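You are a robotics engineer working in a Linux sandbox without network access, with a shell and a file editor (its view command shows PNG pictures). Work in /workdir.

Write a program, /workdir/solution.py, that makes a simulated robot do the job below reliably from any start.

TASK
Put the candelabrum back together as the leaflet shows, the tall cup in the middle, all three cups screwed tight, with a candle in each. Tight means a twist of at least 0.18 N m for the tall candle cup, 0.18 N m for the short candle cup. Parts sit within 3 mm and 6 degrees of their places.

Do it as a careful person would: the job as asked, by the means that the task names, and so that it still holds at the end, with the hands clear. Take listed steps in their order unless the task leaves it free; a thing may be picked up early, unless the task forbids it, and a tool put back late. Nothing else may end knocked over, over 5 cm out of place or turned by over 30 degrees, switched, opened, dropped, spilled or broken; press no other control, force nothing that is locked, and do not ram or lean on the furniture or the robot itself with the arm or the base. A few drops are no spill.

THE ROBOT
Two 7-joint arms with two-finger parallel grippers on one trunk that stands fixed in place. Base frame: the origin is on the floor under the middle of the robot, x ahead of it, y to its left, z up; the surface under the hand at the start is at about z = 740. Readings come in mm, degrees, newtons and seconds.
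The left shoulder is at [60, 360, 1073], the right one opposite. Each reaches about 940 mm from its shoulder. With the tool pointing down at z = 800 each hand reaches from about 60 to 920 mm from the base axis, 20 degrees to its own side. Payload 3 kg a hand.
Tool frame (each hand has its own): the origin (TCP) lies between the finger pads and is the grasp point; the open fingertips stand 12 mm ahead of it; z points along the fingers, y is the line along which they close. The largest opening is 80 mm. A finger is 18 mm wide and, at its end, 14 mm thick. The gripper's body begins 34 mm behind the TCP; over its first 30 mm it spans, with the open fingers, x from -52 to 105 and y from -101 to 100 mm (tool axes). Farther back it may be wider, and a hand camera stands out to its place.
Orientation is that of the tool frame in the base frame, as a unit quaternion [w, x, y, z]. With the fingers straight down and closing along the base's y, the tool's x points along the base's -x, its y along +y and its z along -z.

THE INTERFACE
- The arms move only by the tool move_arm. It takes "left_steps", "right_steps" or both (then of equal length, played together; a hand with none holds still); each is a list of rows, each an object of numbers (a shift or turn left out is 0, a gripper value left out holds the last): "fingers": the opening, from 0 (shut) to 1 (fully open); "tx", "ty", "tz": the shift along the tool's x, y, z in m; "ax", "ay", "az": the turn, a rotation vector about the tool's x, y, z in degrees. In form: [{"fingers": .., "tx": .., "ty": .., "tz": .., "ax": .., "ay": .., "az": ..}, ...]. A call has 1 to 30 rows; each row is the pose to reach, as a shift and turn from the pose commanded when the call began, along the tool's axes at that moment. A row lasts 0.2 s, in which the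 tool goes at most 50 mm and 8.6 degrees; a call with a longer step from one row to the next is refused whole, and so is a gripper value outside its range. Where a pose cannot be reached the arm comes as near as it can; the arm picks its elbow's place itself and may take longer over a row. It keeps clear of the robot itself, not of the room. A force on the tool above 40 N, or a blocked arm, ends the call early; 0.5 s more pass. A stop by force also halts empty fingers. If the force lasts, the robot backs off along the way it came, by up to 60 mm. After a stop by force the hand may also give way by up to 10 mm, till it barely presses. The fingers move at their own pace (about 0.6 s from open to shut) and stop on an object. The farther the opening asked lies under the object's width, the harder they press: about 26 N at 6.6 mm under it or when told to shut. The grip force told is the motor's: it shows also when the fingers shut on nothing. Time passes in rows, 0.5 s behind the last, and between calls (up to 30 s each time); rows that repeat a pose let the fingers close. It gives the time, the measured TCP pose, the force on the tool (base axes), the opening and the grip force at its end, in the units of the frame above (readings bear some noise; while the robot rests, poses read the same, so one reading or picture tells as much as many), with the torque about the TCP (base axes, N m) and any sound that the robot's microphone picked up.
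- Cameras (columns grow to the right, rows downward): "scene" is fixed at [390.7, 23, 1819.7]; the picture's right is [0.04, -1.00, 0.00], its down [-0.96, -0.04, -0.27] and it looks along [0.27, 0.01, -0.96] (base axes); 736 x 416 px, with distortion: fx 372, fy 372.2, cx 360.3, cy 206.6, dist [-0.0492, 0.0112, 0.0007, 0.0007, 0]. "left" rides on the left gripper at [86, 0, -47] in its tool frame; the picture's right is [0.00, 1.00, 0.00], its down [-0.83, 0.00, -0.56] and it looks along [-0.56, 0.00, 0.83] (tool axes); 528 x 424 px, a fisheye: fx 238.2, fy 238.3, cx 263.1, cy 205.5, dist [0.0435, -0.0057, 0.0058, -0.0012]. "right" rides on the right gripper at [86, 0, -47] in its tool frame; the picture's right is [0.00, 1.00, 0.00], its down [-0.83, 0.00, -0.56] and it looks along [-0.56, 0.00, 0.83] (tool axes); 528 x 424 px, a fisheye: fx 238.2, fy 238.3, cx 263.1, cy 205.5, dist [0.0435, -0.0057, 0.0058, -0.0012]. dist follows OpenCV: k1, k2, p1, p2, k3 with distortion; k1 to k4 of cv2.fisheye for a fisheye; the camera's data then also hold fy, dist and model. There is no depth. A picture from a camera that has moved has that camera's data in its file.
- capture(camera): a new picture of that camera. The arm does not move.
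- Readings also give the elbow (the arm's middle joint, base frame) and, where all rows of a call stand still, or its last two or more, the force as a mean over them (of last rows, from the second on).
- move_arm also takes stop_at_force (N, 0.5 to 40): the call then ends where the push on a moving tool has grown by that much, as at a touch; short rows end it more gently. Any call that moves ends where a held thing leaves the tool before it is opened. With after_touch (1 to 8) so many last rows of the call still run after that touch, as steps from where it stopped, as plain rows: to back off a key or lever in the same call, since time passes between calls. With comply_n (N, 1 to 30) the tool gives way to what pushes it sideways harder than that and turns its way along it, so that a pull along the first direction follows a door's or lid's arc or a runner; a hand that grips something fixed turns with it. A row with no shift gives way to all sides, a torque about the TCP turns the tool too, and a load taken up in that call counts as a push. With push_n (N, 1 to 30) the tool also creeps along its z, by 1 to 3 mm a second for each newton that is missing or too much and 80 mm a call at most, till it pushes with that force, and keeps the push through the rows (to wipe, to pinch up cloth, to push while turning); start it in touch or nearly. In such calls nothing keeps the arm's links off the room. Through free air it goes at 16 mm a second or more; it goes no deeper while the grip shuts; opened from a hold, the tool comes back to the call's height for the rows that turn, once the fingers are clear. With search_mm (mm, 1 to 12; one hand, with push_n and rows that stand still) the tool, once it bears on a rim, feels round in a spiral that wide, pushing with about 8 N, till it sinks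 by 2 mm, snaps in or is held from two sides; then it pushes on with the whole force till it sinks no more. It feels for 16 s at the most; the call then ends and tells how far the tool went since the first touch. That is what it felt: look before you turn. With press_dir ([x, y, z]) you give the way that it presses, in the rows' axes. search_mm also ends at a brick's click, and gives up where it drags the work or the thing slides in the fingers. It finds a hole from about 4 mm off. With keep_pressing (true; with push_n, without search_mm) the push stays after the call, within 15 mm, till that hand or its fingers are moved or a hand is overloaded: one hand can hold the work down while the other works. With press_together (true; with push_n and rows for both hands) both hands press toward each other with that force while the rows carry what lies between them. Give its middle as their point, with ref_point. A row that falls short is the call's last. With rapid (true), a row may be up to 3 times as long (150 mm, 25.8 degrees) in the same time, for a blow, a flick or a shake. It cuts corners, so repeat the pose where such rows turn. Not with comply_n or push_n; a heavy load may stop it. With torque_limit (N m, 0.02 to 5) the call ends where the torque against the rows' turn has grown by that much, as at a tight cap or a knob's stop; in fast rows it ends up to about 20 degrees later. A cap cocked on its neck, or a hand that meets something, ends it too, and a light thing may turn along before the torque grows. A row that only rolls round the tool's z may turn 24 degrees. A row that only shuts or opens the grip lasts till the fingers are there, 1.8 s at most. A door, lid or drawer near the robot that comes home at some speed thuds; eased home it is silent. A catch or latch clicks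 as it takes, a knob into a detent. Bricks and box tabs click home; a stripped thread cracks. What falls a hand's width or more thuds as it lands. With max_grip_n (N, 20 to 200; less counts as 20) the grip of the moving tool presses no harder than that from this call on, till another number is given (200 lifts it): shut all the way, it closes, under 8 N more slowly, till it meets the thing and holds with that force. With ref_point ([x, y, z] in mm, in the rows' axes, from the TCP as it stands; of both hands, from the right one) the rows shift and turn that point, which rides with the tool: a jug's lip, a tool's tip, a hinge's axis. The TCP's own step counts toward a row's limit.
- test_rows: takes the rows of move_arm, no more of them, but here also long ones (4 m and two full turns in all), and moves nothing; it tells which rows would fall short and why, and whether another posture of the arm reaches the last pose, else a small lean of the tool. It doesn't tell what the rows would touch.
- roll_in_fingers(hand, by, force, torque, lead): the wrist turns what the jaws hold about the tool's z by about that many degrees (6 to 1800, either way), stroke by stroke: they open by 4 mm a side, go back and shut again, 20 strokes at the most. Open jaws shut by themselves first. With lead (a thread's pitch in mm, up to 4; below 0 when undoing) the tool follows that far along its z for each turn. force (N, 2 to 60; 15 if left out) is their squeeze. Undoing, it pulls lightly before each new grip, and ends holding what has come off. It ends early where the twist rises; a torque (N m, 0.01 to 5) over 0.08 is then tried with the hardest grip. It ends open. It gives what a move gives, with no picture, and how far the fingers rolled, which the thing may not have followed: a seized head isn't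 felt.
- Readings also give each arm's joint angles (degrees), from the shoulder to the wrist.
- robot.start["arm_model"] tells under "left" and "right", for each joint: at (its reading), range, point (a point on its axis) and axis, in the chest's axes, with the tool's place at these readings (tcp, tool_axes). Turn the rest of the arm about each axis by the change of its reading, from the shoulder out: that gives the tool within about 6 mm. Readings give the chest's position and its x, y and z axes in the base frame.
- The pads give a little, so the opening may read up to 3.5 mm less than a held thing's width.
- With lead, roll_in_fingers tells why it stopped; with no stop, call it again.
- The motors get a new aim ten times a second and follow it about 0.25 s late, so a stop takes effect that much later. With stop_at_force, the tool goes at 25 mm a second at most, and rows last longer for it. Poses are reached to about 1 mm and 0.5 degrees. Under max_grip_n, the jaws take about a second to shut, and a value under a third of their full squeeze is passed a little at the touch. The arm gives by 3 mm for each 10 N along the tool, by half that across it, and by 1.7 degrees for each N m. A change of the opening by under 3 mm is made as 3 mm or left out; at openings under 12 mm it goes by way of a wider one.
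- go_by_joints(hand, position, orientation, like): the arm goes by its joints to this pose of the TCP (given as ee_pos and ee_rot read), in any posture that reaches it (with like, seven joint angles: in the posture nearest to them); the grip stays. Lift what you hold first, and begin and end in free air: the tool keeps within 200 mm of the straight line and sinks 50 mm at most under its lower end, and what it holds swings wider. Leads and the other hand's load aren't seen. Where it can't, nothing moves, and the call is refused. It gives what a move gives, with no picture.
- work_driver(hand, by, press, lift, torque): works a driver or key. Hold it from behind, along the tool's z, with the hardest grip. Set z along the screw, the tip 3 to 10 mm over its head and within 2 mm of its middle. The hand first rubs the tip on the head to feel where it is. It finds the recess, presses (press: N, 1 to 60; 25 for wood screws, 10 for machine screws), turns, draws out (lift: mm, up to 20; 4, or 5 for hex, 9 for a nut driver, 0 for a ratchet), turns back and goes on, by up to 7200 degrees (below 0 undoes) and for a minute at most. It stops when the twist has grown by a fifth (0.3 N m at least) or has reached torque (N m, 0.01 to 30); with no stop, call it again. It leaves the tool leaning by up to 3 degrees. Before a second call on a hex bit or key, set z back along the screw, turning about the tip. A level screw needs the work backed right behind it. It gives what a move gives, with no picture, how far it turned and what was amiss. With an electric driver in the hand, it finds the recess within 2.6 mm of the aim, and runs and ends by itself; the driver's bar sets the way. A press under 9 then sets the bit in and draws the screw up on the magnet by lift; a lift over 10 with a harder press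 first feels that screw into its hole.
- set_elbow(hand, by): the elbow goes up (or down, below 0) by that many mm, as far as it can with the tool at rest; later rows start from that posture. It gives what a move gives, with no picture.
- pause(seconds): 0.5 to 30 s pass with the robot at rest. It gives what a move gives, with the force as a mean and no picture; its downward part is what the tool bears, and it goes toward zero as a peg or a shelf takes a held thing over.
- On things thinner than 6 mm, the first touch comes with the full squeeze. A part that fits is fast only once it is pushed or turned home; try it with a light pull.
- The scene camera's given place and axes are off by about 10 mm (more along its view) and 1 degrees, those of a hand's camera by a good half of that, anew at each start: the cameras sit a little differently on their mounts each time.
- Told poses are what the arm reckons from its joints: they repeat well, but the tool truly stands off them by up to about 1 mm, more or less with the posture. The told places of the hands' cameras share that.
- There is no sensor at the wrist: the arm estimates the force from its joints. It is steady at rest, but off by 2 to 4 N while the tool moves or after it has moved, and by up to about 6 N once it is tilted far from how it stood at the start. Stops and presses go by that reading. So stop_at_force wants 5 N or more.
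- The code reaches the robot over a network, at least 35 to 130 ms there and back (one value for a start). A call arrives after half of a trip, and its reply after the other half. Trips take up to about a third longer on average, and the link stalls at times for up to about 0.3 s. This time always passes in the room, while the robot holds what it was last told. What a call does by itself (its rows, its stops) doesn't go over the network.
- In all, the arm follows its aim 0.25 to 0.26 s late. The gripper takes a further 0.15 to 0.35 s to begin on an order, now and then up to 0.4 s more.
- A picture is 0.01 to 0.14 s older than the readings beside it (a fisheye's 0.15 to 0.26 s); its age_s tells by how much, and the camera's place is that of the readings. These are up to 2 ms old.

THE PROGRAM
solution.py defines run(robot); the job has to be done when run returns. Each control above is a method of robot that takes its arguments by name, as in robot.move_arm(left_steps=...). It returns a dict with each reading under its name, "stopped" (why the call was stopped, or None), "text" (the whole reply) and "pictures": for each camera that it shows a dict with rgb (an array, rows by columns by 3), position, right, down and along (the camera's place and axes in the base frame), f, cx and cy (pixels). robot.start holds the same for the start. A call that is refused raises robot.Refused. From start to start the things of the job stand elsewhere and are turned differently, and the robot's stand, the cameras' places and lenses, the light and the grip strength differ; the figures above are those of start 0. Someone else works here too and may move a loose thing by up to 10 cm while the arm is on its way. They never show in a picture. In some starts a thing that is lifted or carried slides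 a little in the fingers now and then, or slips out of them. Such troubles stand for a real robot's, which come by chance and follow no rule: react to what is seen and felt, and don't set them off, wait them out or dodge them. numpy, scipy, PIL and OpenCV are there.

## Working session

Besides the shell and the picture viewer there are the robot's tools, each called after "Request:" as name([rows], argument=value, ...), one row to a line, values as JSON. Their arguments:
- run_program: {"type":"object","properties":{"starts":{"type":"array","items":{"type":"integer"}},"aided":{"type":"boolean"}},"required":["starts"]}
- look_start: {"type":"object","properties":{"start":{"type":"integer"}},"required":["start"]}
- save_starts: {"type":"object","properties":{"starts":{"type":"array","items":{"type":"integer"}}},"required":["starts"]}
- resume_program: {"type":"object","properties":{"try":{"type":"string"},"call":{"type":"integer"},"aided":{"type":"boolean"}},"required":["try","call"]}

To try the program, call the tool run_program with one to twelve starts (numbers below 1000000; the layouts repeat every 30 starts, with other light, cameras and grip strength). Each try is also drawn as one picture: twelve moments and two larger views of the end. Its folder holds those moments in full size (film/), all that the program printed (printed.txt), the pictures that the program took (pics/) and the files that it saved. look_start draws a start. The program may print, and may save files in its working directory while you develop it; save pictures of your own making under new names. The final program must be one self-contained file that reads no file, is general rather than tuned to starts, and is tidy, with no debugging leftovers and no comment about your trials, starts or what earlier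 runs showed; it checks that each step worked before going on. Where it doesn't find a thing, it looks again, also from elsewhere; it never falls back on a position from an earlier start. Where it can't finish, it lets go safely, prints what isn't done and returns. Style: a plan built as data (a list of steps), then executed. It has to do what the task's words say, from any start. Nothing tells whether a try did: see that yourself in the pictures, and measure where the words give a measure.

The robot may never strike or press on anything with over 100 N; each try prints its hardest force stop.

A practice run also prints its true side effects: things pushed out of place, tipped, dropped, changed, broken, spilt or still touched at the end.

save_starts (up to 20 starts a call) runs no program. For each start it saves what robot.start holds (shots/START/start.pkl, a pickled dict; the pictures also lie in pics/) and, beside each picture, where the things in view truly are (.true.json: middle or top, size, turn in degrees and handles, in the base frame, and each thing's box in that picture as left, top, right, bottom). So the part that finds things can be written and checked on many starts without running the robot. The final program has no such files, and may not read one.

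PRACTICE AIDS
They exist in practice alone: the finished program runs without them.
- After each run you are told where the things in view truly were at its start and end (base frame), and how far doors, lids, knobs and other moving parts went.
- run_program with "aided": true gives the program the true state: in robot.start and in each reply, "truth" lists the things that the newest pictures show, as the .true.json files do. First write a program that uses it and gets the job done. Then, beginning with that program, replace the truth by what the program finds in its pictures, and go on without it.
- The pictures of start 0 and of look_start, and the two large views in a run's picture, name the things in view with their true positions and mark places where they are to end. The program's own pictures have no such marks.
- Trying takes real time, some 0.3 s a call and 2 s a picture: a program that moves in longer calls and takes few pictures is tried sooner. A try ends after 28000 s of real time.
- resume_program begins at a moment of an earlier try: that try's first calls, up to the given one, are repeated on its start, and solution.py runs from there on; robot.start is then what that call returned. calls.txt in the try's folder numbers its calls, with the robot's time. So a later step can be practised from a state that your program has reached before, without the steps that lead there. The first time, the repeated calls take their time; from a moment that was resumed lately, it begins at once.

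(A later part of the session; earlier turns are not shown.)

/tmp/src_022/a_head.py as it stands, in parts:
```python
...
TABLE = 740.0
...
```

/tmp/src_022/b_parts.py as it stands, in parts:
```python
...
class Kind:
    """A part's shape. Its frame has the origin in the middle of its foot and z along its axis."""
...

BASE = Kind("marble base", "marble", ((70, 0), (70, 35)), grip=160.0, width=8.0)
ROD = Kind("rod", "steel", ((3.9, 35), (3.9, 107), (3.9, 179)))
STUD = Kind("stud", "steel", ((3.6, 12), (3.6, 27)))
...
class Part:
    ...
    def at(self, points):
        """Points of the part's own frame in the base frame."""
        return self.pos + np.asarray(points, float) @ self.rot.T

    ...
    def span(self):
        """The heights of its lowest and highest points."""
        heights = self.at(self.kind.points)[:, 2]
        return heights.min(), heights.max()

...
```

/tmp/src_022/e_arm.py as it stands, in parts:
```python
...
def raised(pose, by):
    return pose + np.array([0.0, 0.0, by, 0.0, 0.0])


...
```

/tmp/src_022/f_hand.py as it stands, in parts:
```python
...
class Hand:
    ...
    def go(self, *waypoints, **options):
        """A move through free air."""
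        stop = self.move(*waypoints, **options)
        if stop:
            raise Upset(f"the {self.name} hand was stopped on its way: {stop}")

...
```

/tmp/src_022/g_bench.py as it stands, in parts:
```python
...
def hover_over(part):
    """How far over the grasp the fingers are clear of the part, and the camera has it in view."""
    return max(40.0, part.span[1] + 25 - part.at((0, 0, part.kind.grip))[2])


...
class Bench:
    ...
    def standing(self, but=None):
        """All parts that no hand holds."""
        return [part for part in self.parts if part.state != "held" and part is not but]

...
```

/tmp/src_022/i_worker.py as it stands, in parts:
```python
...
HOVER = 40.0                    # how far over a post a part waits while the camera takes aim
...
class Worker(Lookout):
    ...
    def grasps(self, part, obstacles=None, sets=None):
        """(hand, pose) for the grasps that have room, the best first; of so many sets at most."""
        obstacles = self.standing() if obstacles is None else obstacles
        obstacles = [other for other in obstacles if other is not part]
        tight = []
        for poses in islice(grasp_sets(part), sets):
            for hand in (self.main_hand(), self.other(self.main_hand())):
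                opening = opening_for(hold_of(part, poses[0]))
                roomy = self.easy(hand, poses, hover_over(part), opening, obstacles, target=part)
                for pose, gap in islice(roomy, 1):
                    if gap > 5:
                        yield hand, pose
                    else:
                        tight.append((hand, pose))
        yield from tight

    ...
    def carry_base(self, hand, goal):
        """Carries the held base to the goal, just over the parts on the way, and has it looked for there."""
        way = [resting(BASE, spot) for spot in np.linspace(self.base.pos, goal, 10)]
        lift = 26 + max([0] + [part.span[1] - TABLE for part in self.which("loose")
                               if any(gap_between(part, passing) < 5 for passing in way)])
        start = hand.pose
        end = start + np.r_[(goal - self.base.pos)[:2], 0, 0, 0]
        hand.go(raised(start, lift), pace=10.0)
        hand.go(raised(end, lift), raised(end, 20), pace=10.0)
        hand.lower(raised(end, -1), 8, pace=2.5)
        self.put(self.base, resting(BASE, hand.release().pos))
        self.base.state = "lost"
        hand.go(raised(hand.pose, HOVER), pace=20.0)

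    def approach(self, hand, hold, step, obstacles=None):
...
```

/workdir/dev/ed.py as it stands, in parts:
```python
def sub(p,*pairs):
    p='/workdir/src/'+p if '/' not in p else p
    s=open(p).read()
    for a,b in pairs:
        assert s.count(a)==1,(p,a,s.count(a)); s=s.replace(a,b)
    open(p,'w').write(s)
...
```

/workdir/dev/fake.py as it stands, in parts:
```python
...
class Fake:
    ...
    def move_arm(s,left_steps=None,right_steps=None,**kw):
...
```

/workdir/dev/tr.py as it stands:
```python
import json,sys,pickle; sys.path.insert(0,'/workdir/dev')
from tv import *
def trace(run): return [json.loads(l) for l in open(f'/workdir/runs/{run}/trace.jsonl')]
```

```bash
cd /workdir; cut -c1-200 runs/022_start67/log.txt | head -70; cat dev/rv.py
```

```text
[30 t=53]    put lost cross arm@[-500.0, 0.0, 740.0] -> cross arm@[842.1, 487.2, 740.0] [0. 0. 1.]
[30 t=53]    put lost marble base@[-500.0, 0.0, 740.0] -> marble base@[737.2, 256.7, 740.0] [0. 0. 1.]
[30 t=53]    put lost spool neck@[-500.0, 0.0, 740.0] -> spool neck@[661.5, 433.3, 740.0] [0. 0. 1.]
[30 t=53]    put lost fluted stem@[-500.0, 0.0, 740.0] -> fluted stem@[759.0, 611.7, 740.0] [0. 0. 1.]
[30 t=53]    put lost ruby glass ball@[-500.0, 0.0, 740.0] -> ruby glass ball@[756.6, 547.1, 740.0] [0. 0. 1.]
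[30 t=53]    put lost bell foot@[-500.0, 0.0, 740.0] -> bell foot@[750.9, 397.8, 740.0] [0. 0. 1.]
[30 t=53]    put lost candle@[-500.0, 0.0, 740.0] -> candle@[520.9, 144.3, 740.0] [0. 0. 1.]
[30 t=53]    put lost beaded collar@[-500.0, 0.0, 740.0] -> beaded collar@[909.3, 260.7, 740.0] [0. 0. 1.]
[30 t=53]    put lost candle@[-500.0, 0.0, 740.0] -> candle@[771.3, 15.0, 740.0] [0. 0. 1.]
[30 t=53]    put lost drip pan@[-500.0, 0.0, 740.0] -> drip pan@[700.5, -1.9, 740.0] [0. 0. 1.]
[30 t=53]    put lost candle@[-500.0, 0.0, 740.0] -> candle@[547.7, -0.9, 740.0] [0. 0. 1.]
[30 t=53]    put lost drip pan@[-500.0, 0.0, 740.0] -> drip pan@[502.5, 82.3, 740.0] [0. 0. 1.]
[30 t=53]    put lost drip pan@[-500.0, 0.0, 740.0] -> drip pan@[601.6, 250.1, 740.0] [0. 0. 1.]
[30 t=53]    put lost tall candle cup@[-522.4, 0.0, 751.9] -> tall candle cup@[858.1, 131.3, 751.9] [-0.32  0.94  0.1 ]
[30 t=53]    put lost short candle cup@[-500.0, 0.0, 740.0] -> short candle cup@[746.9, 65.0, 740.0] [0. 0. 1.]
[30 t=53]    put lost short candle cup@[-500.0, 0.0, 740.0] -> short candle cup@[690.7, 125.9, 740.0] [0. 0. 1.]
[30 t=53] surveyed [ 7.31 -0.08 -4.53  0.04  0.19  0.12] [-3.99 -2.65  1.67  0.46 -0.51  0.18]
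[30 t=53] move_base
[30 t=53] pick left bell foot@[750.8, 397.6, 740.0] [750.8, 397.6, 753.5, 45.0, 0.0]
[38 t=86]    lower [750.7, 398.0, 753.5, 45.0, 0.0] 10 -> 0.00
[39 t=87] put_down left
[41 t=93]    hold changed bell foot@[-0.1, 0.0, 13.5] bell foot@[-0.1, 0.3, 13.5] [0. 0. 0.]
[43 t=96]    lower [420.1, 159.7, 751.0, 30.0, -0.0] 5 -> 2.30
[45 t=98] move_base
[45 t=98] pick left marble base@[736.9, 256.7, 740.0] [736.9, 256.7, 905.0, 30.0, 0.0]
[49 t=107]    aim view 0 -> [736.7, 257.1, 919.0]
[51 t=110]    lower [736.7, 257.1, 905.0, 30.0, 0.0] 10 -> 0.20
[52 t=111] carry_base left [691.9, 316.7, 740.0]
[54 t=113]   !! carry_base Dropped the marble base slipped out of the fingers
[54 t=113]   !! move_base Dropped the marble base slipped out of the fingers
[57 t=117]    put lost marble base@[729.6, 265.7, 740.0] -> marble base@[736.0, 257.4, 740.0] [0. 0. 1.]
[57 t=117] move_base
[57 t=117] pick left marble base@[736.0, 257.4, 740.0] [736.0, 257.4, 905.0, -15.0, 0.0]
[61 t=123]    aim view 0 -> [735.7, 257.4, 919.0]
[63 t=127]    lower [735.7, 257.4, 905.0, -15.0, 0.0] 10 -> -0.20
[64 t=128] carry_base left [691.0, 332.4, 740.0]
[66 t=130]   !! carry_base Dropped the marble base slipped out of the fingers
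[66 t=130]   !! move_base Dropped the marble base slipped out of the fingers
[69 t=133]    put lost marble base@[733.5, 261.2, 740.0] -> marble base@[735.7, 258.0, 740.0] [0. 0. 1.]
[69 t=133] move_base
[69 t=133] pick left marble base@[735.7, 258.0, 740.0] [735.7, 258.0, 905.0, -15.0, 0.0]
[73 t=140]    aim view 0 -> [736.4, 258.2, 919.0]
[75 t=143]    lower [736.4, 258.2, 905.0, -15.0, 0.0] 10 -> 0.00
[76 t=144] carry_base left [690.7, 333.0, 740.0]
[77 t=146]   !! carry_base Dropped the marble base slipped out of the fingers
[77 t=146]   !! move_base Dropped the marble base slipped out of the fingers
[80 t=150]    put lost marble base@[737.1, 258.7, 740.0] -> marble base@[736.1, 258.9, 740.0] [0. 0. 1.]
[80 t=150] move_base
[80 t=150] pick left marble base@[736.1, 258.9, 740.0] [736.1, 258.9, 905.0, -15.0, 0.0]
[84 t=156]    aim view 0 -> [735.7, 259.6, 919.0]
[86 t=160]    lower [735.7, 259.6, 905.0, -15.0, 0.0] 10 -> -0.90
[87 t=161] carry_base left [691.1, 318.9, 740.0]
[89 t=164]   !! carry_base Dropped the marble base slipped out of the fingers
[89 t=164]   !! move_base Dropped the marble base slipped out of the fingers
[92 t=167]    put lost marble base@[711.7, 290.3, 740.0] -> marble base@[734.8, 259.4, 740.0] [0. 0. 1.]
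[92 t=167] move_base
[92 t=167] pick left marble base@[734.8, 259.4, 740.0] [734.8, 259.4, 905.0, 0.0, 0.0]
[96 t=174]    aim view 0 -> [734.5, 259.6, 919.0]
[98 t=177]    lower [734.5, 259.6, 905.0, 0.0, 0.0] 10 -> -1.00
[99 t=178] carry_base left [689.8, 319.4, 740.0]
[101 t=180]   !! carry_base Dropped the marble base slipped out of the fingers
[101 t=180]   !! move_base Dropped the marble base slipped out of the fingers
[104 t=184]    put lost marble base@[733.5, 261.4, 740.0] -> marble base@[733.6, 259.0, 740.0] [0. 0. 1.]
[104 t=184] move_base
[104 t=184] pick left marble base@[733.6, 259.0, 740.0] [733.6, 259.0, 905.0, -15.0, 0.0]
[108 t=190]    aim view 0 -> [733.8, 259.4, 919.0]
[110 t=194]    lower [733.8, 259.4, 905.0, -15.0, 0.0] 10 -> 0.50
[111 t=195] carry_base left [688.6, 334.0, 740.0]
[113 t=197]   !! carry_base Dropped the marble base slipped out of the fingers
[113 t=197]   !! move_base Dropped the marble base slipped out of the fingers
# recorded runs: views with the program's state
import sys; sys.path.insert(0,'/workdir/dev')
from tr import *
np.set_printoptions(precision=2,suppress=True,linewidth=170)
S=src()
K={k.name:k for k in (*S.INVENTORY,S.ROD)}; K['dinner candle']=S.CANDLE
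def numbers(run): return [int(f[-8:-4]) for f in sorted(glob.glob(f'/workdir/runs/{run}/v0*.pkl'))]
def rec(run,n,eyes=None):
    v=pickle.load(open(f'/workdir/runs/{run}/v{n:04d}.pkl','rb')); s=pickle.load(open(f'/workdir/runs/{run}/s{n:04d}.pkl','rb'))
    if eyes: eye=eyes[v['hand']]
    else: eye=S.Eye(); eye.fix=s['fix']; eye.tint=s['tint']
    R=qmat(v['rot']); P=np.array(v['pos']); load=None
    if s['hold']: load=S.Part(K[s['hold'][0]],P+R@s['hold'][1],R@s['hold'][2],'held')
    V=S.View(eye,v['pic'],P,R,v['opening'],load); V.truth=v['truth']; V.state=s; V.n=n; V.hand=v['hand']
    V.parts=[S.Part(K[a],b,c,d) for a,b,c,d in s['parts']]
    return V
def img(V,parts=(),z=1.5,flip=True):
    im=cv2.resize(np.ascontiguousarray(V.rgb[...,::-1]).astype(np.uint8),None,fx=z,fy=z,interpolation=cv2.INTER_CUBIC)
    for p in parts:
        for q in V.project(S.outline(V,p)[0]): cv2.circle(im,tuple(((q+0.5)*z*16-8).astype(int).tolist()),10,(0,255,0),-1,cv2.LINE_AA,4)
    im=np.ascontiguousarray(im[::-1,::-1]); cv2.putText(im,str(V.n),(4,14),0,0.5,(0,255,255),1); return im
```

View /workdir/runs/022_start67/film.png

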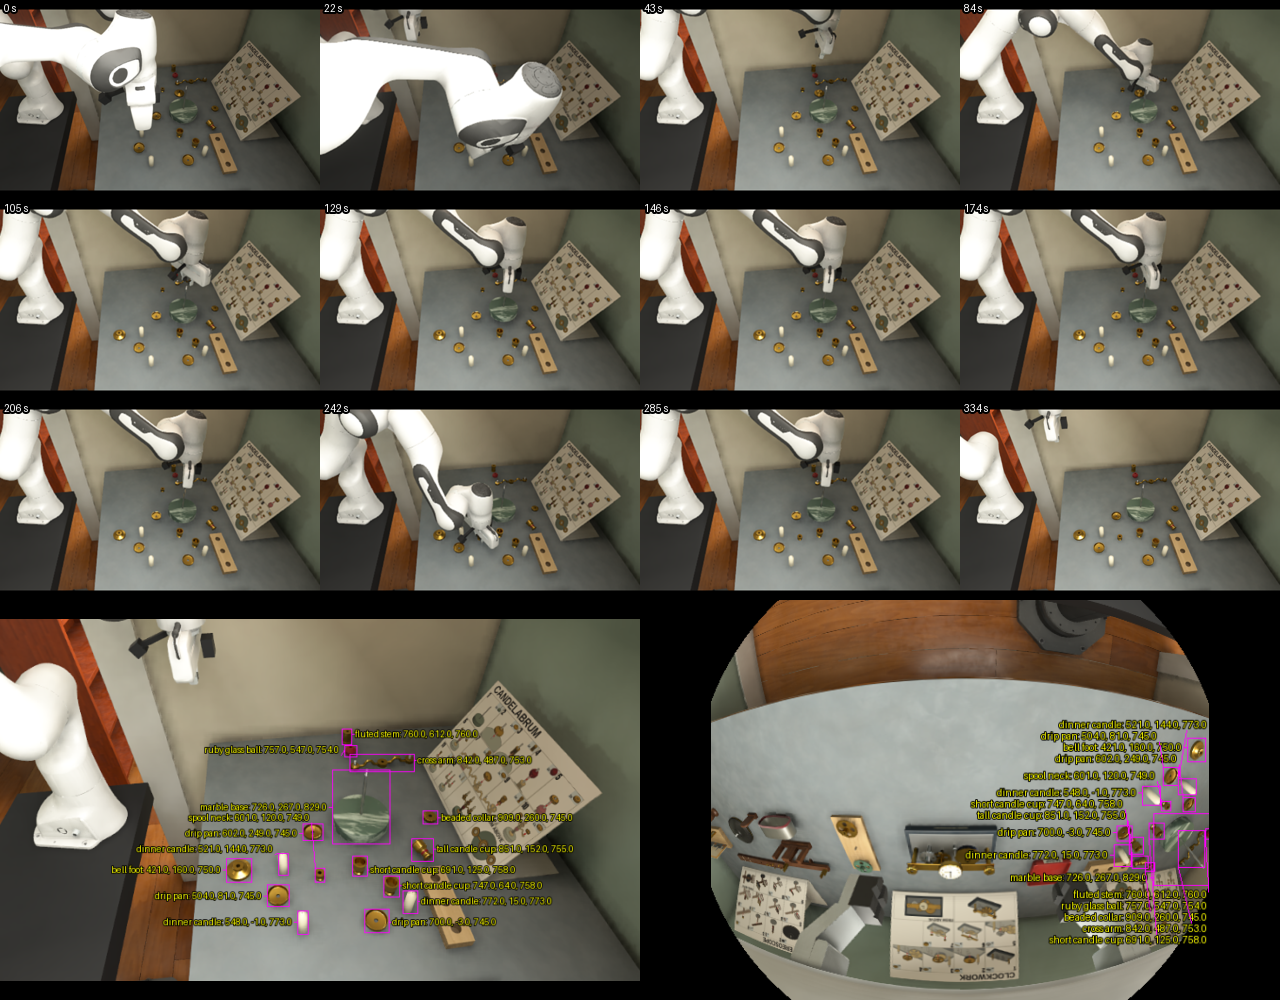

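```bash
cd /workdir; cat > dev/basec.py <<'EOF'
from rv import *
import re,os
for f in sorted(glob.glob('/workdir/runs/*/log.txt')):
    run=f.split('/')[-2]
    if len(sys.argv)>1 and not any(run.startswith(a) for a in sys.argv[1:]): continue
    ms=list(re.finditer(r'\[(\d+) t=\d+\] carry_base (\w+)',open(f).read()))
    if not ms: continue
    T={r['n']:r for r in trace(run)}
    for m in ms[:3]:
        n,h=int(m[1]),m[2]; print(run)
        for j in range(n-1,n+5):
            r=T[j]
            if h+'_ee_pos' in r: print('   ',j,r['t'],r[h+'_ee_pos'],r[h+'_gripper_width'],r[h+'_gripper_force'],r[h+'_ft_force'],r['stopped'],r['text'][:1] if r['stopped'] else '')
EOF
/tmp/py dev/basec.py | cut -c1-220
```

```text
017_start25
    34 82.2 [829.1, 111.3, 905.0] 24.2 0.0 [-0.5, -0.5, 0.2] None 
    35 83.5 [829.1, 111.1, 905.2] 7.8 30.2 [-0.1, -1.1, 0.1] None 
    36 86.7 [768.9, 109.8, 915.9] 7.8 30.0 [-0.8, 0.1, -12.8] None 
    37 88.5 [769.1, 110.1, 905.8] 7.8 29.8 [-0.2, 0.2, -11.9] None 
    38 89.8 [769.2, 110.1, 906.3] 23.7 0.2 [-0.6, -0.1, 1.0] None 
    39 90.9 [768.9, 110.0, 946.0] 23.7 0.1 [0.0, -0.2, 1.2] None 
020_start41
    34 82.7 [800.3, 192.0, 904.7] 24.4 0.0 [0.5, 0.8, 0.4] None 
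    35 83.9 [800.3, 191.7, 904.7] 7.8 24.0 [1.0, -0.2, 0.0] None 
    36 86.8 [801.4, 252.3, 915.2] 7.8 24.2 [-0.1, -0.4, -13.0] None 
    37 88.6 [802.0, 250.2, 905.4] 7.8 23.8 [1.0, 0.6, -10.6] None 
    38 89.8 [802.5, 250.2, 906.0] 23.8 0.0 [-0.3, -0.3, -0.6] None 
    39 90.9 [801.6, 250.2, 946.0] 23.8 0.1 [0.5, 0.3, -1.7] None 
021_start33
    34 80.2 [700.9, 250.4, 905.3] 23.9 0.0 [1.7, 0.3, -1.3] None 
    35 81.3 [701.1, 249.4, 905.1] 7.8 20.5 [1.3, -1.9, -1.4] None 
    36 83.7 [674.2, 249.9, 918.1] 7.8 21.0 [6.6, -1.0, -3.5] None 
    37 85.6 [676.6, 249.2, 915.5] 7.8 20.6 [10.0, 1.1, 12.6] None 
    38 87.6 [678.1, 249.6, 915.8] 23.7 0.1 [1.0, -0.2, 1.7] None 
    39 88.8 [670.9, 249.2, 943.3] 23.7 0.1 [1.8, 0.4, 0.0] None 
021_start37
    51 124.7 [737.2, 256.0, 904.8] 24.5 0.1 [1.4, -0.7, 0.7] None 
    52 125.9 [737.1, 256.1, 904.8] 7.7 22.4 [1.2, -0.5, 0.8] None 
    53 129.4 [707.9, 331.4, 916.2] 7.7 23.5 [1.7, -0.1, -14.2] None 
    54 131.2 [707.3, 330.6, 906.0] 7.7 23.4 [0.8, -1.1, -8.8] None 
    55 132.4 [706.9, 330.8, 904.9] 23.8 0.1 [0.3, -0.6, 1.3] None 
    56 133.5 [707.1, 330.2, 944.7] 23.8 0.1 [-0.4, -1.1, -2.2] None 
022_start63
    36 81.4 [702.2, 250.4, 904.7] 23.9 0.1 [-0.1, -0.8, 0.0] None 
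    37 82.5 [702.2, 250.0, 904.7] 7.8 24.0 [-0.1, -1.9, -0.1] None 
    38 83.9 [701.8, 249.9, 931.3] 0.0 18.7 [-0.4, 0.3, -1.1] stopped in row 4 (left hand): the held thing left the tool; the commanded pose is now the measured one ['stopped in row 4 (left hand): the held thing left the 
    39 85.2 [701.7, 250.3, 986.6] 0.0 19.2 [0.2, -1.0, -0.6] None 
    40 87.3 [672.4, 254.7, 990.1] 0.0 18.6 [-0.9, -1.1, -1.5] None 
022_start63
    47 97.3 [701.1, 251.9, 904.2] 23.9 0.1 [-0.1, 0.3, 0.9] None 
    48 98.5 [701.1, 251.7, 904.2] 7.8 24.0 [-0.8, -0.5, 1.0] None 
    49 100.0 [701.4, 252.0, 930.3] 7.8 24.2 [-0.4, -0.6, -16.2] None 
    50 102.0 [671.2, 252.2, 925.2] 7.8 23.9 [-1.1, -0.5, -15.0] None 
    51 104.4 [671.5, 252.0, 908.8] 7.8 23.7 [-1.3, 0.4, -11.5] stopped in row 9 (left hand): the force on the tool changed by as much as was asked; the commanded pose now lies on the row's line, as far along as the tool 
    52 105.5 [671.7, 252.0, 909.1] 23.7 0.0 [-0.6, 0.8, 0.6] None 
022_start67
    51 109.8 [736.3, 256.9, 905.2] 23.5 0.0 [-0.9, 0.4, -0.4] None 
    52 111.0 [736.5, 256.4, 905.3] 7.8 24.6 [0.2, -1.4, -0.7] None 
    53 112.3 [736.9, 257.2, 931.1] 7.0 22.8 [0.0, -0.6, -13.5] None 
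    54 113.1 [729.6, 265.7, 933.1] 0.0 18.7 [-0.9, -1.2, -0.7] stopped in row 2 (left hand): the held thing left the tool; the commanded pose is now the measured one ['stopped in row 2 (left hand): the held thing left th
    55 114.4 [729.7, 265.7, 987.9] 0.0 18.8 [-0.6, -0.6, 0.0] None 
    56 117.2 [700.1, 270.7, 989.4] 0.0 18.8 [-1.6, -1.6, 1.4] None 
022_start67
    63 126.6 [735.9, 257.6, 904.8] 24.0 0.0 [-2.0, 0.0, -0.2] None 
    64 127.8 [735.8, 257.1, 904.8] 7.8 23.6 [-2.8, -1.4, 0.2] None 
    65 129.1 [735.9, 257.9, 930.6] 7.0 25.8 [-1.9, -0.3, -13.8] None 
    66 129.8 [733.5, 261.2, 931.4] 0.0 18.8 [-2.1, -0.9, 0.4] stopped in row 1 (left hand): the held thing left the tool; the commanded pose is now the measured one ['stopped in row 1 (left hand): the held thing left the
    67 131.2 [733.0, 261.2, 986.7] 0.0 19.1 [-1.1, -0.3, 0.8] None 
    68 133.2 [704.2, 265.7, 989.5] 0.0 18.3 [-0.9, -0.7, 0.1] None 
022_start67
    75 143.0 [736.3, 258.8, 905.0] 24.0 0.0 [-2.2, 0.3, -0.3] None 
    76 144.1 [736.0, 258.3, 904.8] 7.7 24.5 [-2.2, -1.3, -1.1] None 
    77 146.4 [737.1, 258.7, 931.8] 0.0 19.0 [-0.8, -1.4, 0.2] stopped in row 4 (left hand): the held thing left the tool; the commanded pose is now the measured one ['stopped in row 4 (left hand): the held thing left the
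    78 147.0 [736.9, 258.4, 946.9] 0.0 18.6 [-1.6, -0.2, -0.3] stopped in row 1 (left hand): the held thing left the tool; the commanded pose is now the measured one ['stopped in row 1 (left hand): the held thing left th
    79 150.0 [707.5, 263.6, 989.2] 0.0 18.6 [-0.1, 0.1, -0.6] None 
022_start71
    34 89.7 [800.8, 192.3, 904.9] 23.5 0.0 [1.5, -0.3, 1.9] None 
    35 90.9 [800.7, 191.9, 904.9] 7.7 41.1 [1.4, -0.8, 1.4] None 
    36 92.5 [800.7, 192.8, 930.5] 7.7 41.4 [0.3, 0.4, -12.5] None 
    37 95.0 [801.9, 250.7, 924.5] 7.7 41.1 [0.9, -0.2, -13.9] None 
    38 97.6 [802.5, 251.9, 905.0] 7.7 40.8 [1.5, 0.6, -10.6] None 
    39 99.0 [802.5, 251.9, 905.1] 23.8 0.0 [1.2, -0.2, 1.5] None 
022_start85
    34 78.5 [827.9, 110.2, 905.3] 24.1 0.0 [1.8, -1.0, 1.5] None 
    35 79.7 [827.9, 110.0, 905.4] 7.8 31.3 [1.6, -1.3, 1.3] None 
    36 81.2 [828.0, 110.1, 930.0] 7.8 30.7 [1.0, -1.6, -13.8] None 
    37 83.6 [769.4, 110.1, 925.1] 7.8 30.6 [2.3, -0.7, -12.8] None 
    38 86.2 [769.3, 110.0, 905.6] 7.8 31.3 [2.3, -2.0, -11.5] None 
    39 87.8 [769.4, 109.9, 906.2] 23.8 0.1 [0.6, -0.1, 0.5] None 
```

```bash
cd /workdir; sed -n 44,56p runs/022_start67/calls.txt | cut -c1-160; cat > /tmp/a.py <<'EOF'
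from rv import *
for run in ('022_start67','022_start63','021_start33','021_start37','022_start71','020_start41'):
    g={}
    for r in trace(run):
        if 'left_gripper_force' in r and r['left_gripper_force']>5: g.setdefault(round(r['left_gripper_width']/3)*3,[]).append(r['left_gripper_force'])
    print(run,{k:(round(float(np.median(v)),1),max(v)) for k,v in sorted(g.items())})
for r in trace('021_start33')[32:38]: print(r['n'],r.get('left_ee_rot'),r['kw'])
for r in trace('022_start67')[48:54]: print(r['n'],r.get('left_ee_rot'),r['kw'])
EOF
/tmp/py /tmp/a.py | cut -c1-420; ls dev
```

```text
44 97.2 s move_arm
45 98.5 s move_arm
46 105.5 s move_arm
47 105.5 s capture
48 106.7 s move_arm
49 106.7 s capture
50 108.1 s move_arm
51 109.8 s move_arm
52 111.0 s move_arm
53 112.3 s move_arm
54 113.1 s move_arm
55 114.4 s move_arm
56 117.2 s move_arm
022_start67 {0: (18.8, 19.1), 6: (24.5, 26.3), 9: (24.0, 24.7), 21: (24.0, 24.3), 54: (24.0, 24.7)}
022_start63 {0: (16.9, 19.2), 9: (24.0, 24.2), 18: (24.1, 24.2), 21: (24.1, 24.2), 27: (24.1, 24.2), 30: (24.0, 24.6), 36: (23.8, 24.3), 48: (24.0, 24.4), 57: (23.9, 24.4)}
021_start33 {9: (20.6, 21.0), 54: (20.9, 21.0)}
021_start37 {0: (18.0, 18.7), 9: (23.4, 23.5), 18: (23.0, 23.9), 21: (23.2, 23.4), 27: (22.9, 23.5), 30: (23.0, 23.6), 36: (22.9, 23.7), 48: (23.1, 23.5), 54: (22.9, 23.2)}
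022_start71 {9: (41.1, 41.4), 18: (40.9, 41.4), 27: (41.2, 41.5), 30: (40.0, 41.8), 36: (40.9, 41.6), 48: (41.0, 41.3), 54: (40.8, 41.3)}
020_start41 {9: (24.0, 24.2), 18: (24.1, 24.8), 21: (24.1, 24.3), 27: (24.1, 24.1), 30: (24.0, 24.6), 36: (24.0, 24.2), 48: (23.9, 24.2), 54: (23.9, 24.2)}
33 [-0.001, -0.001, 1.0, -0.002] {'left_steps': [2, {'tx': 0.0016670714399631607, 'ty': 0.00012349767244180832, 'tz': 0.015394064901107752, 'ax': 0.22918243050668796, 'ay': 0.22918243050668796, 'az': 0.11459121525334398}]}
34 [-0.001, -0.001, 1.0, -0.002] {'left_steps': [4, {'tx': 5.652959454264639e-05, 'ty': 0.0004787721426947118, 'tz': 0.02419844114804562, 'ax': -0.2291826596877433, 'ay': -0.11459132984387164, 'az': 0.11459132984387164}], 'stop_at_force': 10}
35 [-0.001, -0.001, 1.0, -0.002] {'left_steps': [1, {'fingers': 0.0}]}
36 [0.005, -0.001, 1.0, 0.002] {'left_steps': [9, {'tx': 0.029000024686788375, 'ty': -0.00033879846068940597, 'tz': -0.010940639196838632, 'ax': -0.2290673023466333, 'ay': 9.176463527493371e-07, 'az': -0.00045905454449633845}]}
37 [0.009, -0.002, 1.0, -0.001] {'left_steps': [7, {'tx': 0.002209021112573036, 'ty': -0.000900558307923644, 'tz': 0.012975061026849958, 'ax': 0.228607109115062, 'ay': 0.6880031353033867, 'az': -4.5836932249517474e-07}]}
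38 [0.013, -0.002, 1.0, -0.002] {'left_steps': [1, {'fingers': 0.3}]}
49 None {'camera': 'left'}
50 [-0.001, -0.259, 0.966, 0.002] {'left_steps': [2, {'tx': 0.0003609425884803329, 'ty': 0.0011179473405069171, 'tz': 0.015095626233106263, 'ax': -0.16998347767116523, 'ay': 0.19169238191504084, 'az': 0.01782732361224576}]}
51 [-0.001, -0.259, 0.966, -0.002] {'left_steps': [4, {'tx': 0.0003461999901565308, 'ty': -0.0007332003251810467, 'tz': 0.024497342927806986, 'ax': 0.2510022112859568, 'ay': -0.051363818929333574, 'az': 0.01782732361224576}], 'stop_at_force': 10}
52 [-0.002, -0.259, 0.966, -0.001] {'left_steps': [1, {'fingers': 0.0}]}
53 [-0.002, -0.259, 0.966, -0.001] {'left_steps': [4, {'tx': 0.00011390443512669936, 'ty': -2.3290363731976866e-05, 'tz': -0.02599974006290478, 'ax': -0.05132411222495609, 'ay': 1.0070754490510671e-07, 'az': -0.00022485013965895998}]}
54 [0.001, -0.259, 0.966, -0.003] {'left_steps': [11, {'tx': 0.009650955308519697, 'ty': 0.07356093271241294, 'tz': 0.005776443355593182, 'ax': -0.05132411222495609, 'ay': 1.0070754490510671e-07, 'az': -0.00022485013965895998}]}
basec.py
build.py
c1.py
c2.py
c3.py
c4.py
c5.py
c6.py
c7.py
cam0.py
dbg.py
dry.sh
ed.py
fake.py
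fall.py
glare.py
lib0.py
mont.py
moved.py
only_survey.py
prof.py
prof2.py
refall.py
run_close.py
run_close2.py
run_drop.py
run_elbow.py
run_spy.py
run_wall.py
rv.py
slide.py
spy.py
summ.py
sv.py
t1.py
t2.py
t3.py
t4.py
t5.py
t6.py
t7.py
t8.py
t9.py
top.py
tr.py
tv.py
why.py
```

```bash
cd /workdir; cat > solution.py <<'EOF'
import numpy as np
def run(robot):
    def show(tag,r):
        print(tag,r['t'],r['left_ee_pos'],r['left_gripper_width'],r['left_gripper_force'],r['left_ft_force'],r['left_ft_torque'],(r['stopped'] or '')[:70])
    def mv(tag,rows,**k):
        r=robot.move_arm(left_steps=rows,**k); show(tag,r); return r
    def truth():
        r=robot.capture(camera='scene')
        for t in r.get('truth') or []:
            if t['name']=='marble base': print('    base',{k:t[k] for k in t if k in('centre','tilt','yaw','foot_top_z')})
    truth()
    mv('deeper',[{'tz':0.007},{'tz':0.014}],stop_at_force=8)
    mv('grip',[{'fingers':0}])
    for i in range(4):
        mv('up3',[{'tz':-0.003}]); truth()
    for i in range(3):
        show('pause',robot.pause(seconds=2)); truth()
    mv('up4',[{'tz':-0.002},{'tz':-0.004}]); truth()
    mv('drag',[{'ty':0.006*i} for i in range(1,7)]); truth()
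    mv('drag',[{'ty':0.006*i} for i in range(1,7)]); truth()
    mv('down',[{'tz':0.002*i} for i in range(1,9)],stop_at_force=8); truth()
    mv('open',[{'fingers':0.3}]); truth()
EOF
```

```text
(no output)
```

Request:
resume_program(try="022_start67", call=51, aided=true)

```text
start 67: the program ran to its end; ended at 132 s after 27 calls; force stops 0; side effects: none; picture: runs/023_start67/film.png
truly, at the start (base frame, mm): marble base middle [738.0, 256.0, 829.0], turned -88.0 degrees; bell foot middle [752.0, 398.0, 750.0], turned 13.0 degrees; fluted stem middle [760.0, 612.0, 760.0], turned 46.0 degrees; ruby glass ball middle [757.0, 547.0, 754.0], turned 82.0 degrees; beaded collar middle [909.0, 260.0, 745.0], turned 155.0 degrees; cross arm middle [842.0, 487.0, 753.0], turned -176.0 degrees; spool neck middle [662.0, 433.0, 749.0], turned -94.0 degrees; drip pan middle [602.0, 249.0, 745.0], turned 27.0 degrees; dinner candle middle [772.0, 15.0, 773.0], turned 92.0 degrees; drip pan middle [504.0, 81.0, 745.0], turned -25.0 degrees; dinner candle middle [521.0, 144.0, 773.0], turned 72.0 degrees; drip pan middle [700.0, -3.0, 745.0], turned -147.0 degrees; dinner candle middle [548.0, -1.0, 773.0], turned 135.0 degrees; tall candle cup middle [851.0, 152.0, 755.0], turned -70.0 degrees; short candle cup middle [691.0, 125.0, 758.0], turned 61.0 degrees; short candle cup middle [747.0, 64.0, 758.0], turned -83.0 degrees
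truly, at the end (base frame, mm): marble base middle [703.0, 319.0, 829.0], turned -87.0 degrees; bell foot middle [421.0, 160.0, 750.0], turned -2.0 degrees; fluted stem middle [760.0, 612.0, 760.0], turned 46.0 degrees; ruby glass ball middle [757.0, 547.0, 754.0], turned 82.0 degrees; beaded collar middle [909.0, 260.0, 745.0], turned 155.0 degrees; cross arm middle [842.0, 487.0, 753.0], turned -176.0 degrees; spool neck middle [662.0, 433.0, 749.0], turned -94.0 degrees; drip pan middle [602.0, 249.0, 745.0], turned 27.0 degrees; dinner candle middle [772.0, 15.0, 773.0], turned 92.0 degrees; drip pan middle [504.0, 81.0, 745.0], turned -25.0 degrees; dinner candle middle [521.0, 144.0, 773.0], turned 72.0 degrees; drip pan middle [700.0, -3.0, 745.0], turned -147.0 degrees; dinner candle middle [548.0, -1.0, 773.0], turned 135.0 degrees; tall candle cup middle [851.0, 152.0, 755.0], turned -70.0 degrees; short candle cup middle [691.0, 125.0, 758.0], turned 61.0 degrees; short candle cup middle [747.0, 64.0, 758.0], turned -83.0 degrees
    base {'centre': [738.0, 256.0, 829.0], 'yaw': -88.0, 'tilt': 0, 'foot_top_z': [740.0, 919.0]}
deeper 111.0 [736.5, 256.6, 891.7] 23.5 0.0 [-2.7, -0.3, 0.7] [0.07, -0.21, 0.08] 
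grip 112.2 [736.6, 256.3, 891.5] 7.8 23.9 [-1.8, -0.8, 1.1] [0.0, -0.05, 0.03] 
up3 113.0 [736.6, 256.3, 891.5] 7.8 24.3 [0.3, -1.1, -3.8] [0.05, -0.2, 0.06] 
    base {'centre': [738.0, 256.0, 829.0], 'yaw': -88.0, 'tilt': 0, 'foot_top_z': [740.0, 919.0]}
up3 113.8 [735.9, 256.2, 891.6] 7.8 23.7 [0.8, -1.1, -9.1] [0.04, -0.21, 0.03] 
    base {'centre': [737.0, 256.0, 830.0], 'yaw': -88.0, 'tilt': 0, 'foot_top_z': [740.0, 919.0]}
up3 114.6 [736.8, 256.7, 895.7] 7.8 24.3 [-1.3, -0.1, -14.4] [0.08, -0.12, 0.02] 
    base {'centre': [738.0, 257.0, 833.0], 'yaw': -88.0, 'tilt': 0, 'foot_top_z': [744.0, 923.0]}
up3 115.6 [737.4, 257.0, 903.2] 7.8 23.8 [-0.1, -0.4, -13.8] [0.12, -0.05, 0.15] 
    base {'centre': [738.0, 257.0, 841.0], 'yaw': -88.0, 'tilt': 0, 'foot_top_z': [751.0, 931.0]}
pause 118.2 [737.0, 256.8, 902.6] 7.8 24.0 [-0.3, -0.9, -14.2] [0.28, 0.01, 0.05] 
    base {'centre': [738.0, 257.0, 840.0], 'yaw': -88.0, 'tilt': 0, 'foot_top_z': [751.0, 930.0]}
pause 120.8 [737.0, 256.8, 902.5] 7.8 23.9 [-0.4, -0.7, -13.9] [0.26, -0.01, 0.07] 
    base {'centre': [738.0, 257.0, 840.0], 'yaw': -88.0, 'tilt': 0, 'foot_top_z': [751.0, 930.0]}
pause 123.4 [736.9, 256.9, 902.6] 7.8 24.0 [-0.4, -0.7, -14.1] [0.27, 0.01, 0.07] 
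    base {'centre': [738.0, 257.0, 840.0], 'yaw': -88.0, 'tilt': 0, 'foot_top_z': [751.0, 930.0]}
up4 124.4 [737.3, 257.1, 907.2] 7.8 24.1 [-1.1, 1.2, -14.7] [-0.04, -0.04, 0.11] 
    base {'centre': [738.0, 257.0, 845.0], 'yaw': -88.0, 'tilt': 0, 'foot_top_z': [755.0, 935.0]}
drag 126.6 [718.3, 287.7, 907.1] 7.8 23.9 [-1.1, -0.8, -14.7] [0.11, 0.07, 0.2] 
    base {'centre': [720.0, 288.0, 845.0], 'yaw': -88.0, 'tilt': 0, 'foot_top_z': [755.0, 934.0]}
drag 128.4 [701.1, 319.3, 906.8] 7.8 24.3 [-1.8, -0.4, -14.8] [0.07, -0.29, 0.29] 
    base {'centre': [702.0, 319.0, 844.0], 'yaw': -88.0, 'tilt': 0, 'foot_top_z': [755.0, 934.0]}
down 130.6 [700.9, 319.2, 891.8] 7.8 23.5 [-1.2, -1.1, -12.7] [-0.02, -0.06, 0.11] 
    base {'centre': [702.0, 319.0, 830.0], 'yaw': -88.0, 'tilt': 0, 'foot_top_z': [740.0, 919.0]}
open 131.8 [701.1, 319.1, 891.4] 23.8 0.0 [-1.2, -0.3, -0.6] [0.14, -0.24, 0.11] 
    base {'centre': [703.0, 319.0, 829.0], 'yaw': -87.0, 'tilt': 0, 'foot_top_z': [740.0, 919.0]}
```

```bash
cd /workdir; cat > solution.py <<'EOF'
import numpy as np
def run(robot):
    def show(tag,r):
        print(tag,r['t'],r['left_ee_pos'],r['left_gripper_width'],r['left_gripper_force'],r['left_ft_force'],(r['stopped'] or '')[:70],end=' ')
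    def mv(tag,rows,**k):
        r=robot.move_arm(left_steps=rows,**k); show(tag,r); truth(); return r
    def truth():
        r=robot.capture(camera='scene')
        for t in r.get('truth') or []:
            if t['name']=='marble base': print('    base',t['centre'],t['tilt'],t['foot_top_z'])
    mv('deeper',[{'tz':0.007},{'tz':0.014}],stop_at_force=8)
    mv('grip',[{'fingers':0}])
    r=mv('fast up',[{'tz':-0.0087},{'tz':-0.0173},{'tz':-0.026}])
    mv('down',[{'tz':0.003*i} for i in range(1,11)],stop_at_force=8)
    r=mv('open',[{'fingers':0.3}])
    mv('deeper',[{'tz':(r['left_ee_pos'][2]-891)/1000}],stop_at_force=8)
    mv('grip20',[{'fingers':0}],max_grip_n=20)
    mv('slow up',[{'tz':-0.002*i} for i in range(1,8)])
    mv('stay',[{}]*8)
    mv('drag',[{'ty':0.006*i} for i in range(1,11)])
    mv('up',[{'tz':-0.004*i} for i in range(1,5)])
    mv('fast up',[{'tz':-0.0087},{'tz':-0.0173}])
    mv('down',[{'tz':0.003*i} for i in range(1,18)],stop_at_force=8)
    mv('open',[{'fingers':0.3}])
EOF
```

```text
(no output)
```

Request:
resume_program(try="022_start67", call=51, aided=true)

```text
start 67: the program ran to its end; ended at 135 s after 28 calls; force stops 0; side effects: none; picture: runs/024_start67/film.png
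truly, at the start (base frame, mm): marble base middle [738.0, 256.0, 829.0], turned -88.0 degrees; bell foot middle [752.0, 398.0, 750.0], turned 13.0 degrees; fluted stem middle [760.0, 612.0, 760.0], turned 46.0 degrees; ruby glass ball middle [757.0, 547.0, 754.0], turned 82.0 degrees; beaded collar middle [909.0, 260.0, 745.0], turned 155.0 degrees; cross arm middle [842.0, 487.0, 753.0], turned -176.0 degrees; spool neck middle [662.0, 433.0, 749.0], turned -94.0 degrees; drip pan middle [602.0, 249.0, 745.0], turned 27.0 degrees; dinner candle middle [772.0, 15.0, 773.0], turned 92.0 degrees; drip pan middle [504.0, 81.0, 745.0], turned -25.0 degrees; dinner candle middle [521.0, 144.0, 773.0], turned 72.0 degrees; drip pan middle [700.0, -3.0, 745.0], turned -147.0 degrees; dinner candle middle [548.0, -1.0, 773.0], turned 135.0 degrees; tall candle cup middle [851.0, 152.0, 755.0], turned -70.0 degrees; short candle cup middle [691.0, 125.0, 758.0], turned 61.0 degrees; short candle cup middle [747.0, 64.0, 758.0], turned -83.0 degrees
truly, at the end (base frame, mm): marble base middle [709.0, 309.0, 829.0], turned -88.0 degrees; bell foot middle [421.0, 160.0, 750.0], turned -2.0 degrees; fluted stem middle [760.0, 612.0, 760.0], turned 46.0 degrees; ruby glass ball middle [757.0, 547.0, 754.0], turned 82.0 degrees; beaded collar middle [909.0, 260.0, 745.0], turned 155.0 degrees; cross arm middle [842.0, 487.0, 753.0], turned -176.0 degrees; spool neck middle [662.0, 433.0, 749.0], turned -94.0 degrees; drip pan middle [602.0, 249.0, 745.0], turned 27.0 degrees; dinner candle middle [772.0, 15.0, 773.0], turned 92.0 degrees; drip pan middle [504.0, 81.0, 745.0], turned -25.0 degrees; dinner candle middle [521.0, 144.0, 773.0], turned 72.0 degrees; drip pan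 middle [700.0, -3.0, 745.0], turned -147.0 degrees; dinner candle middle [548.0, -1.0, 773.0], turned 135.0 degrees; tall candle cup middle [851.0, 152.0, 755.0], turned -70.0 degrees; short candle cup middle [691.0, 125.0, 758.0], turned 61.0 degrees; short candle cup middle [747.0, 64.0, 758.0], turned -83.0 degrees
deeper 110.9 [736.4, 256.6, 891.4] 23.5 0.0 [-1.9, 0.1, 0.4]      base [738.0, 256.0, 829.0] 0 [740.0, 919.0]
grip 112.2 [736.5, 256.3, 891.2] 7.8 23.9 [-1.1, -0.5, 0.7]      base [738.0, 256.0, 829.0] 0 [740.0, 919.0]
fast up 113.6 [736.8, 256.3, 916.7] 7.8 23.9 [0.2, -0.4, -14.1]      base [738.0, 256.0, 855.0] 0 [765.0, 945.0]
down 116.6 [737.2, 256.6, 891.4] 7.8 23.7 [-0.6, -0.7, -12.2] stopped in row 10 (left hand): the force on the tool changed by as muc     base [738.0, 257.0, 829.0] 0 [740.0, 919.0]
open 117.6 [736.7, 256.9, 892.2] 23.8 0.0 [-1.6, -1.0, 0.0]      base [738.0, 257.0, 829.0] 0 [740.0, 919.0]
deeper 118.5 [736.7, 256.8, 890.3] 23.8 0.1 [-2.0, -0.7, -0.7]      base [738.0, 257.0, 829.0] 0 [740.0, 919.0]
grip20 119.8 [736.7, 256.5, 890.2] 7.8 19.4 [-1.3, -0.3, -0.9]      base [738.0, 257.0, 829.0] 0 [740.0, 919.0]
slow up 122.0 [736.8, 257.0, 903.5] 7.8 19.7 [-0.8, -0.9, -15.2]      base [738.0, 257.0, 843.0] 0 [753.0, 932.0]
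stay 124.2 [736.8, 257.0, 903.6] 7.8 18.7 [-1.1, -0.9, -14.9]      base [738.0, 257.0, 843.0] 0 [753.0, 932.0]
drag 126.8 [706.6, 308.7, 903.4] 7.8 19.7 [-1.4, 0.1, -15.0]      base [708.0, 309.0, 843.0] 0 [753.0, 932.0]
up 128.2 [706.6, 309.2, 919.4] 7.8 19.6 [-2.2, -0.7, -13.6]      base [709.0, 309.0, 858.0] 0 [768.0, 948.0]
fast up 129.2 [706.7, 309.2, 936.6] 7.8 19.7 [-2.0, -0.7, -14.2]      base [709.0, 310.0, 876.0] 0 [786.0, 966.0]
down 133.5 [707.5, 308.9, 890.6] 7.8 18.9 [0.6, -1.5, -11.1] stopped in row 17 (left hand): the force on the tool changed by as muc     base [709.0, 309.0, 830.0] 0 [740.0, 919.0]
open 134.5 [706.9, 308.8, 891.3] 23.8 0.1 [-2.5, -0.5, 0.3]      base [709.0, 309.0, 829.0] 0 [740.0, 919.0]
```

```bash
cd /workdir; cat > /tmp/t3.py <<'EOF'
from ed import sub
sub('b_parts.py',('''((70, 0), (70, 35)), grip=160.0, width=8.0)''','''((70, 0), (70, 35)), grip=146.0, width=8.0)  # by the rod, under its thread'''))
sub('b_parts.py',('''BASE = Kind("marble base", "marble", ((70, 0), (70, 35)), grip=146.0, width=8.0)  # by the rod, under its thread''',
'''BASE = Kind("marble base", "marble", ((70, 0), (70, 35)),
            grip=146.0, width=8.0)          # on the rod, below its thread'''))
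sub('g_bench.py',('''    return max(40.0, part.span[1] + 25 - part.at((0, 0, part.kind.grip))[2])
''','''    top = TABLE + ROD.height if part.kind is BASE else part.span[1]
    return max(40.0, top + 25 - part.at((0, 0, part.kind.grip))[2])
'''))
sub('i_worker.py',('''        obstacles = self.standing() if obstacles is None else obstacles
        obstacles = [other for other in obstacles if other is not part]
''','''        own = (part, self.rod) if part is self.base else (part,)
        obstacles = self.standing() if obstacles is None else obstacles
        obstacles = [other for other in obstacles if other not in own]
'''),('''lift = 26 + max(''','''lift = 18 + max('''),('''raised(end, 20), pace=10.0)''','''raised(end, 14), pace=10.0)'''),
('''        hand.go(raised(start, lift), pace=10.0)
''','''        hand.go(raised(start, lift), pace=5.0)
'''),
('''        self.base.state = "lost"
        hand.go(raised(hand.pose, HOVER), pace=20.0)
''','''        self.base.state = "lost"
        hand.go(raised(hand.pose, hover_over(self.base)), pace=20.0)
'''))
EOF
/tmp/py /tmp/t3.py; python dev/build.py; for s in 63 71 85; do grep -E "twist|!!" runs/022_start$s/log.txt | cut -c1-150; done; time N=2 dev/dry.sh 3 7 11 25
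```

```text
[38 t=84]   !! carry_base Dropped the marble base slipped out of the fingers
[38 t=84]   !! move_base Dropped the marble base slipped out of the fingers
[77 t=146]   !! mount Dropped the fluted stem slipped out of the fingers
[226 t=468]    twist left 45.70 -> 0.28
[298 t=654]    twist left 45.10 -> 0.26
[343 t=786]    twist left 45.10 -> 0.14
[362 t=815]    twist left 45.10 -> 0.26
[154 t=339]   !! mount Upset the short candle cup isn't where it was
[255 t=586]    twist left 45.70 -> 0.33
[324 t=778]    twist left 45.10 -> 0.38
[364 t=914]    twist left 45.10 -> 0.26
[201 t=447]    twist left 45.70 -> 0.31
[212 t=462]   !! mount Dropped the drip pan slipped out of the fingers
[237 t=499]   !! mount Dropped the drip pan slipped out of the fingers
[291 t=658]    twist left 45.10 -> 0.39
[334 t=804]    twist right 45.10 -> 0.30
3 ok t=778 calls=281 pics=71 resets=9 cpu=42 worst=(5, 2, [720.0, 389.0, 755.0, -120.0, 12.0]) swing=-100
     L:marb ->[-30.   0.] L:bell L:flut/12 L:ruby L:bead/-24 L:cros L:spoo L:drip/12 L:tall/24 v L:tall L:drip L:drip L:shor L:shor/12 L:cand/12 L:cand/12 R:cand/24
7 ok t=764 calls=270 pics=71 resets=6 cpu=52 worst=(14, 1, [751.0, 398.0, 754.0, -0.0, 0.0]) swing=-15
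     L:marb ->[-150.  105.] L:bell L:flut/12 L:ruby L:bead/24 L:cros/12 L:spoo/24 L:drip L:tall/24 v L:tall L:drip L:drip L:shor L:shor L:cand L:cand L:cand
11 ok t=849 calls=316 pics=80 resets=11 cpu=97 worst=(-1, 1, [917.0, 131.0, 792.0, -180.0, -47.0]) swing=-98
     L:marb ->[ 0. 60.] L:bell L:flut L:ruby L:bead L:spoo/24 v L:cand v L:cand/-47 v L:cros L:spoo L:drip R:tall/24 v L:tall L:drip L:drip L:shor/12 L:shor L:cand L:cand L:cand/12
25 ok t=761 calls=270 pics=71 resets=5 cpu=39 worst=(42, 8, [448.0, 344.0, 1100.0, -4.0, 2.0]) swing=-109
     L:marb/12 ->[-60.   0.] L:bell L:flut/24 L:ruby L:bead L:cros L:spoo L:drip L:tall/24 v L:tall L:drip L:drip L:shor R:shor L:cand L:cand L:cand/12
real	2m20.536s
user	3m50.589s
sys	0m0.583s
```

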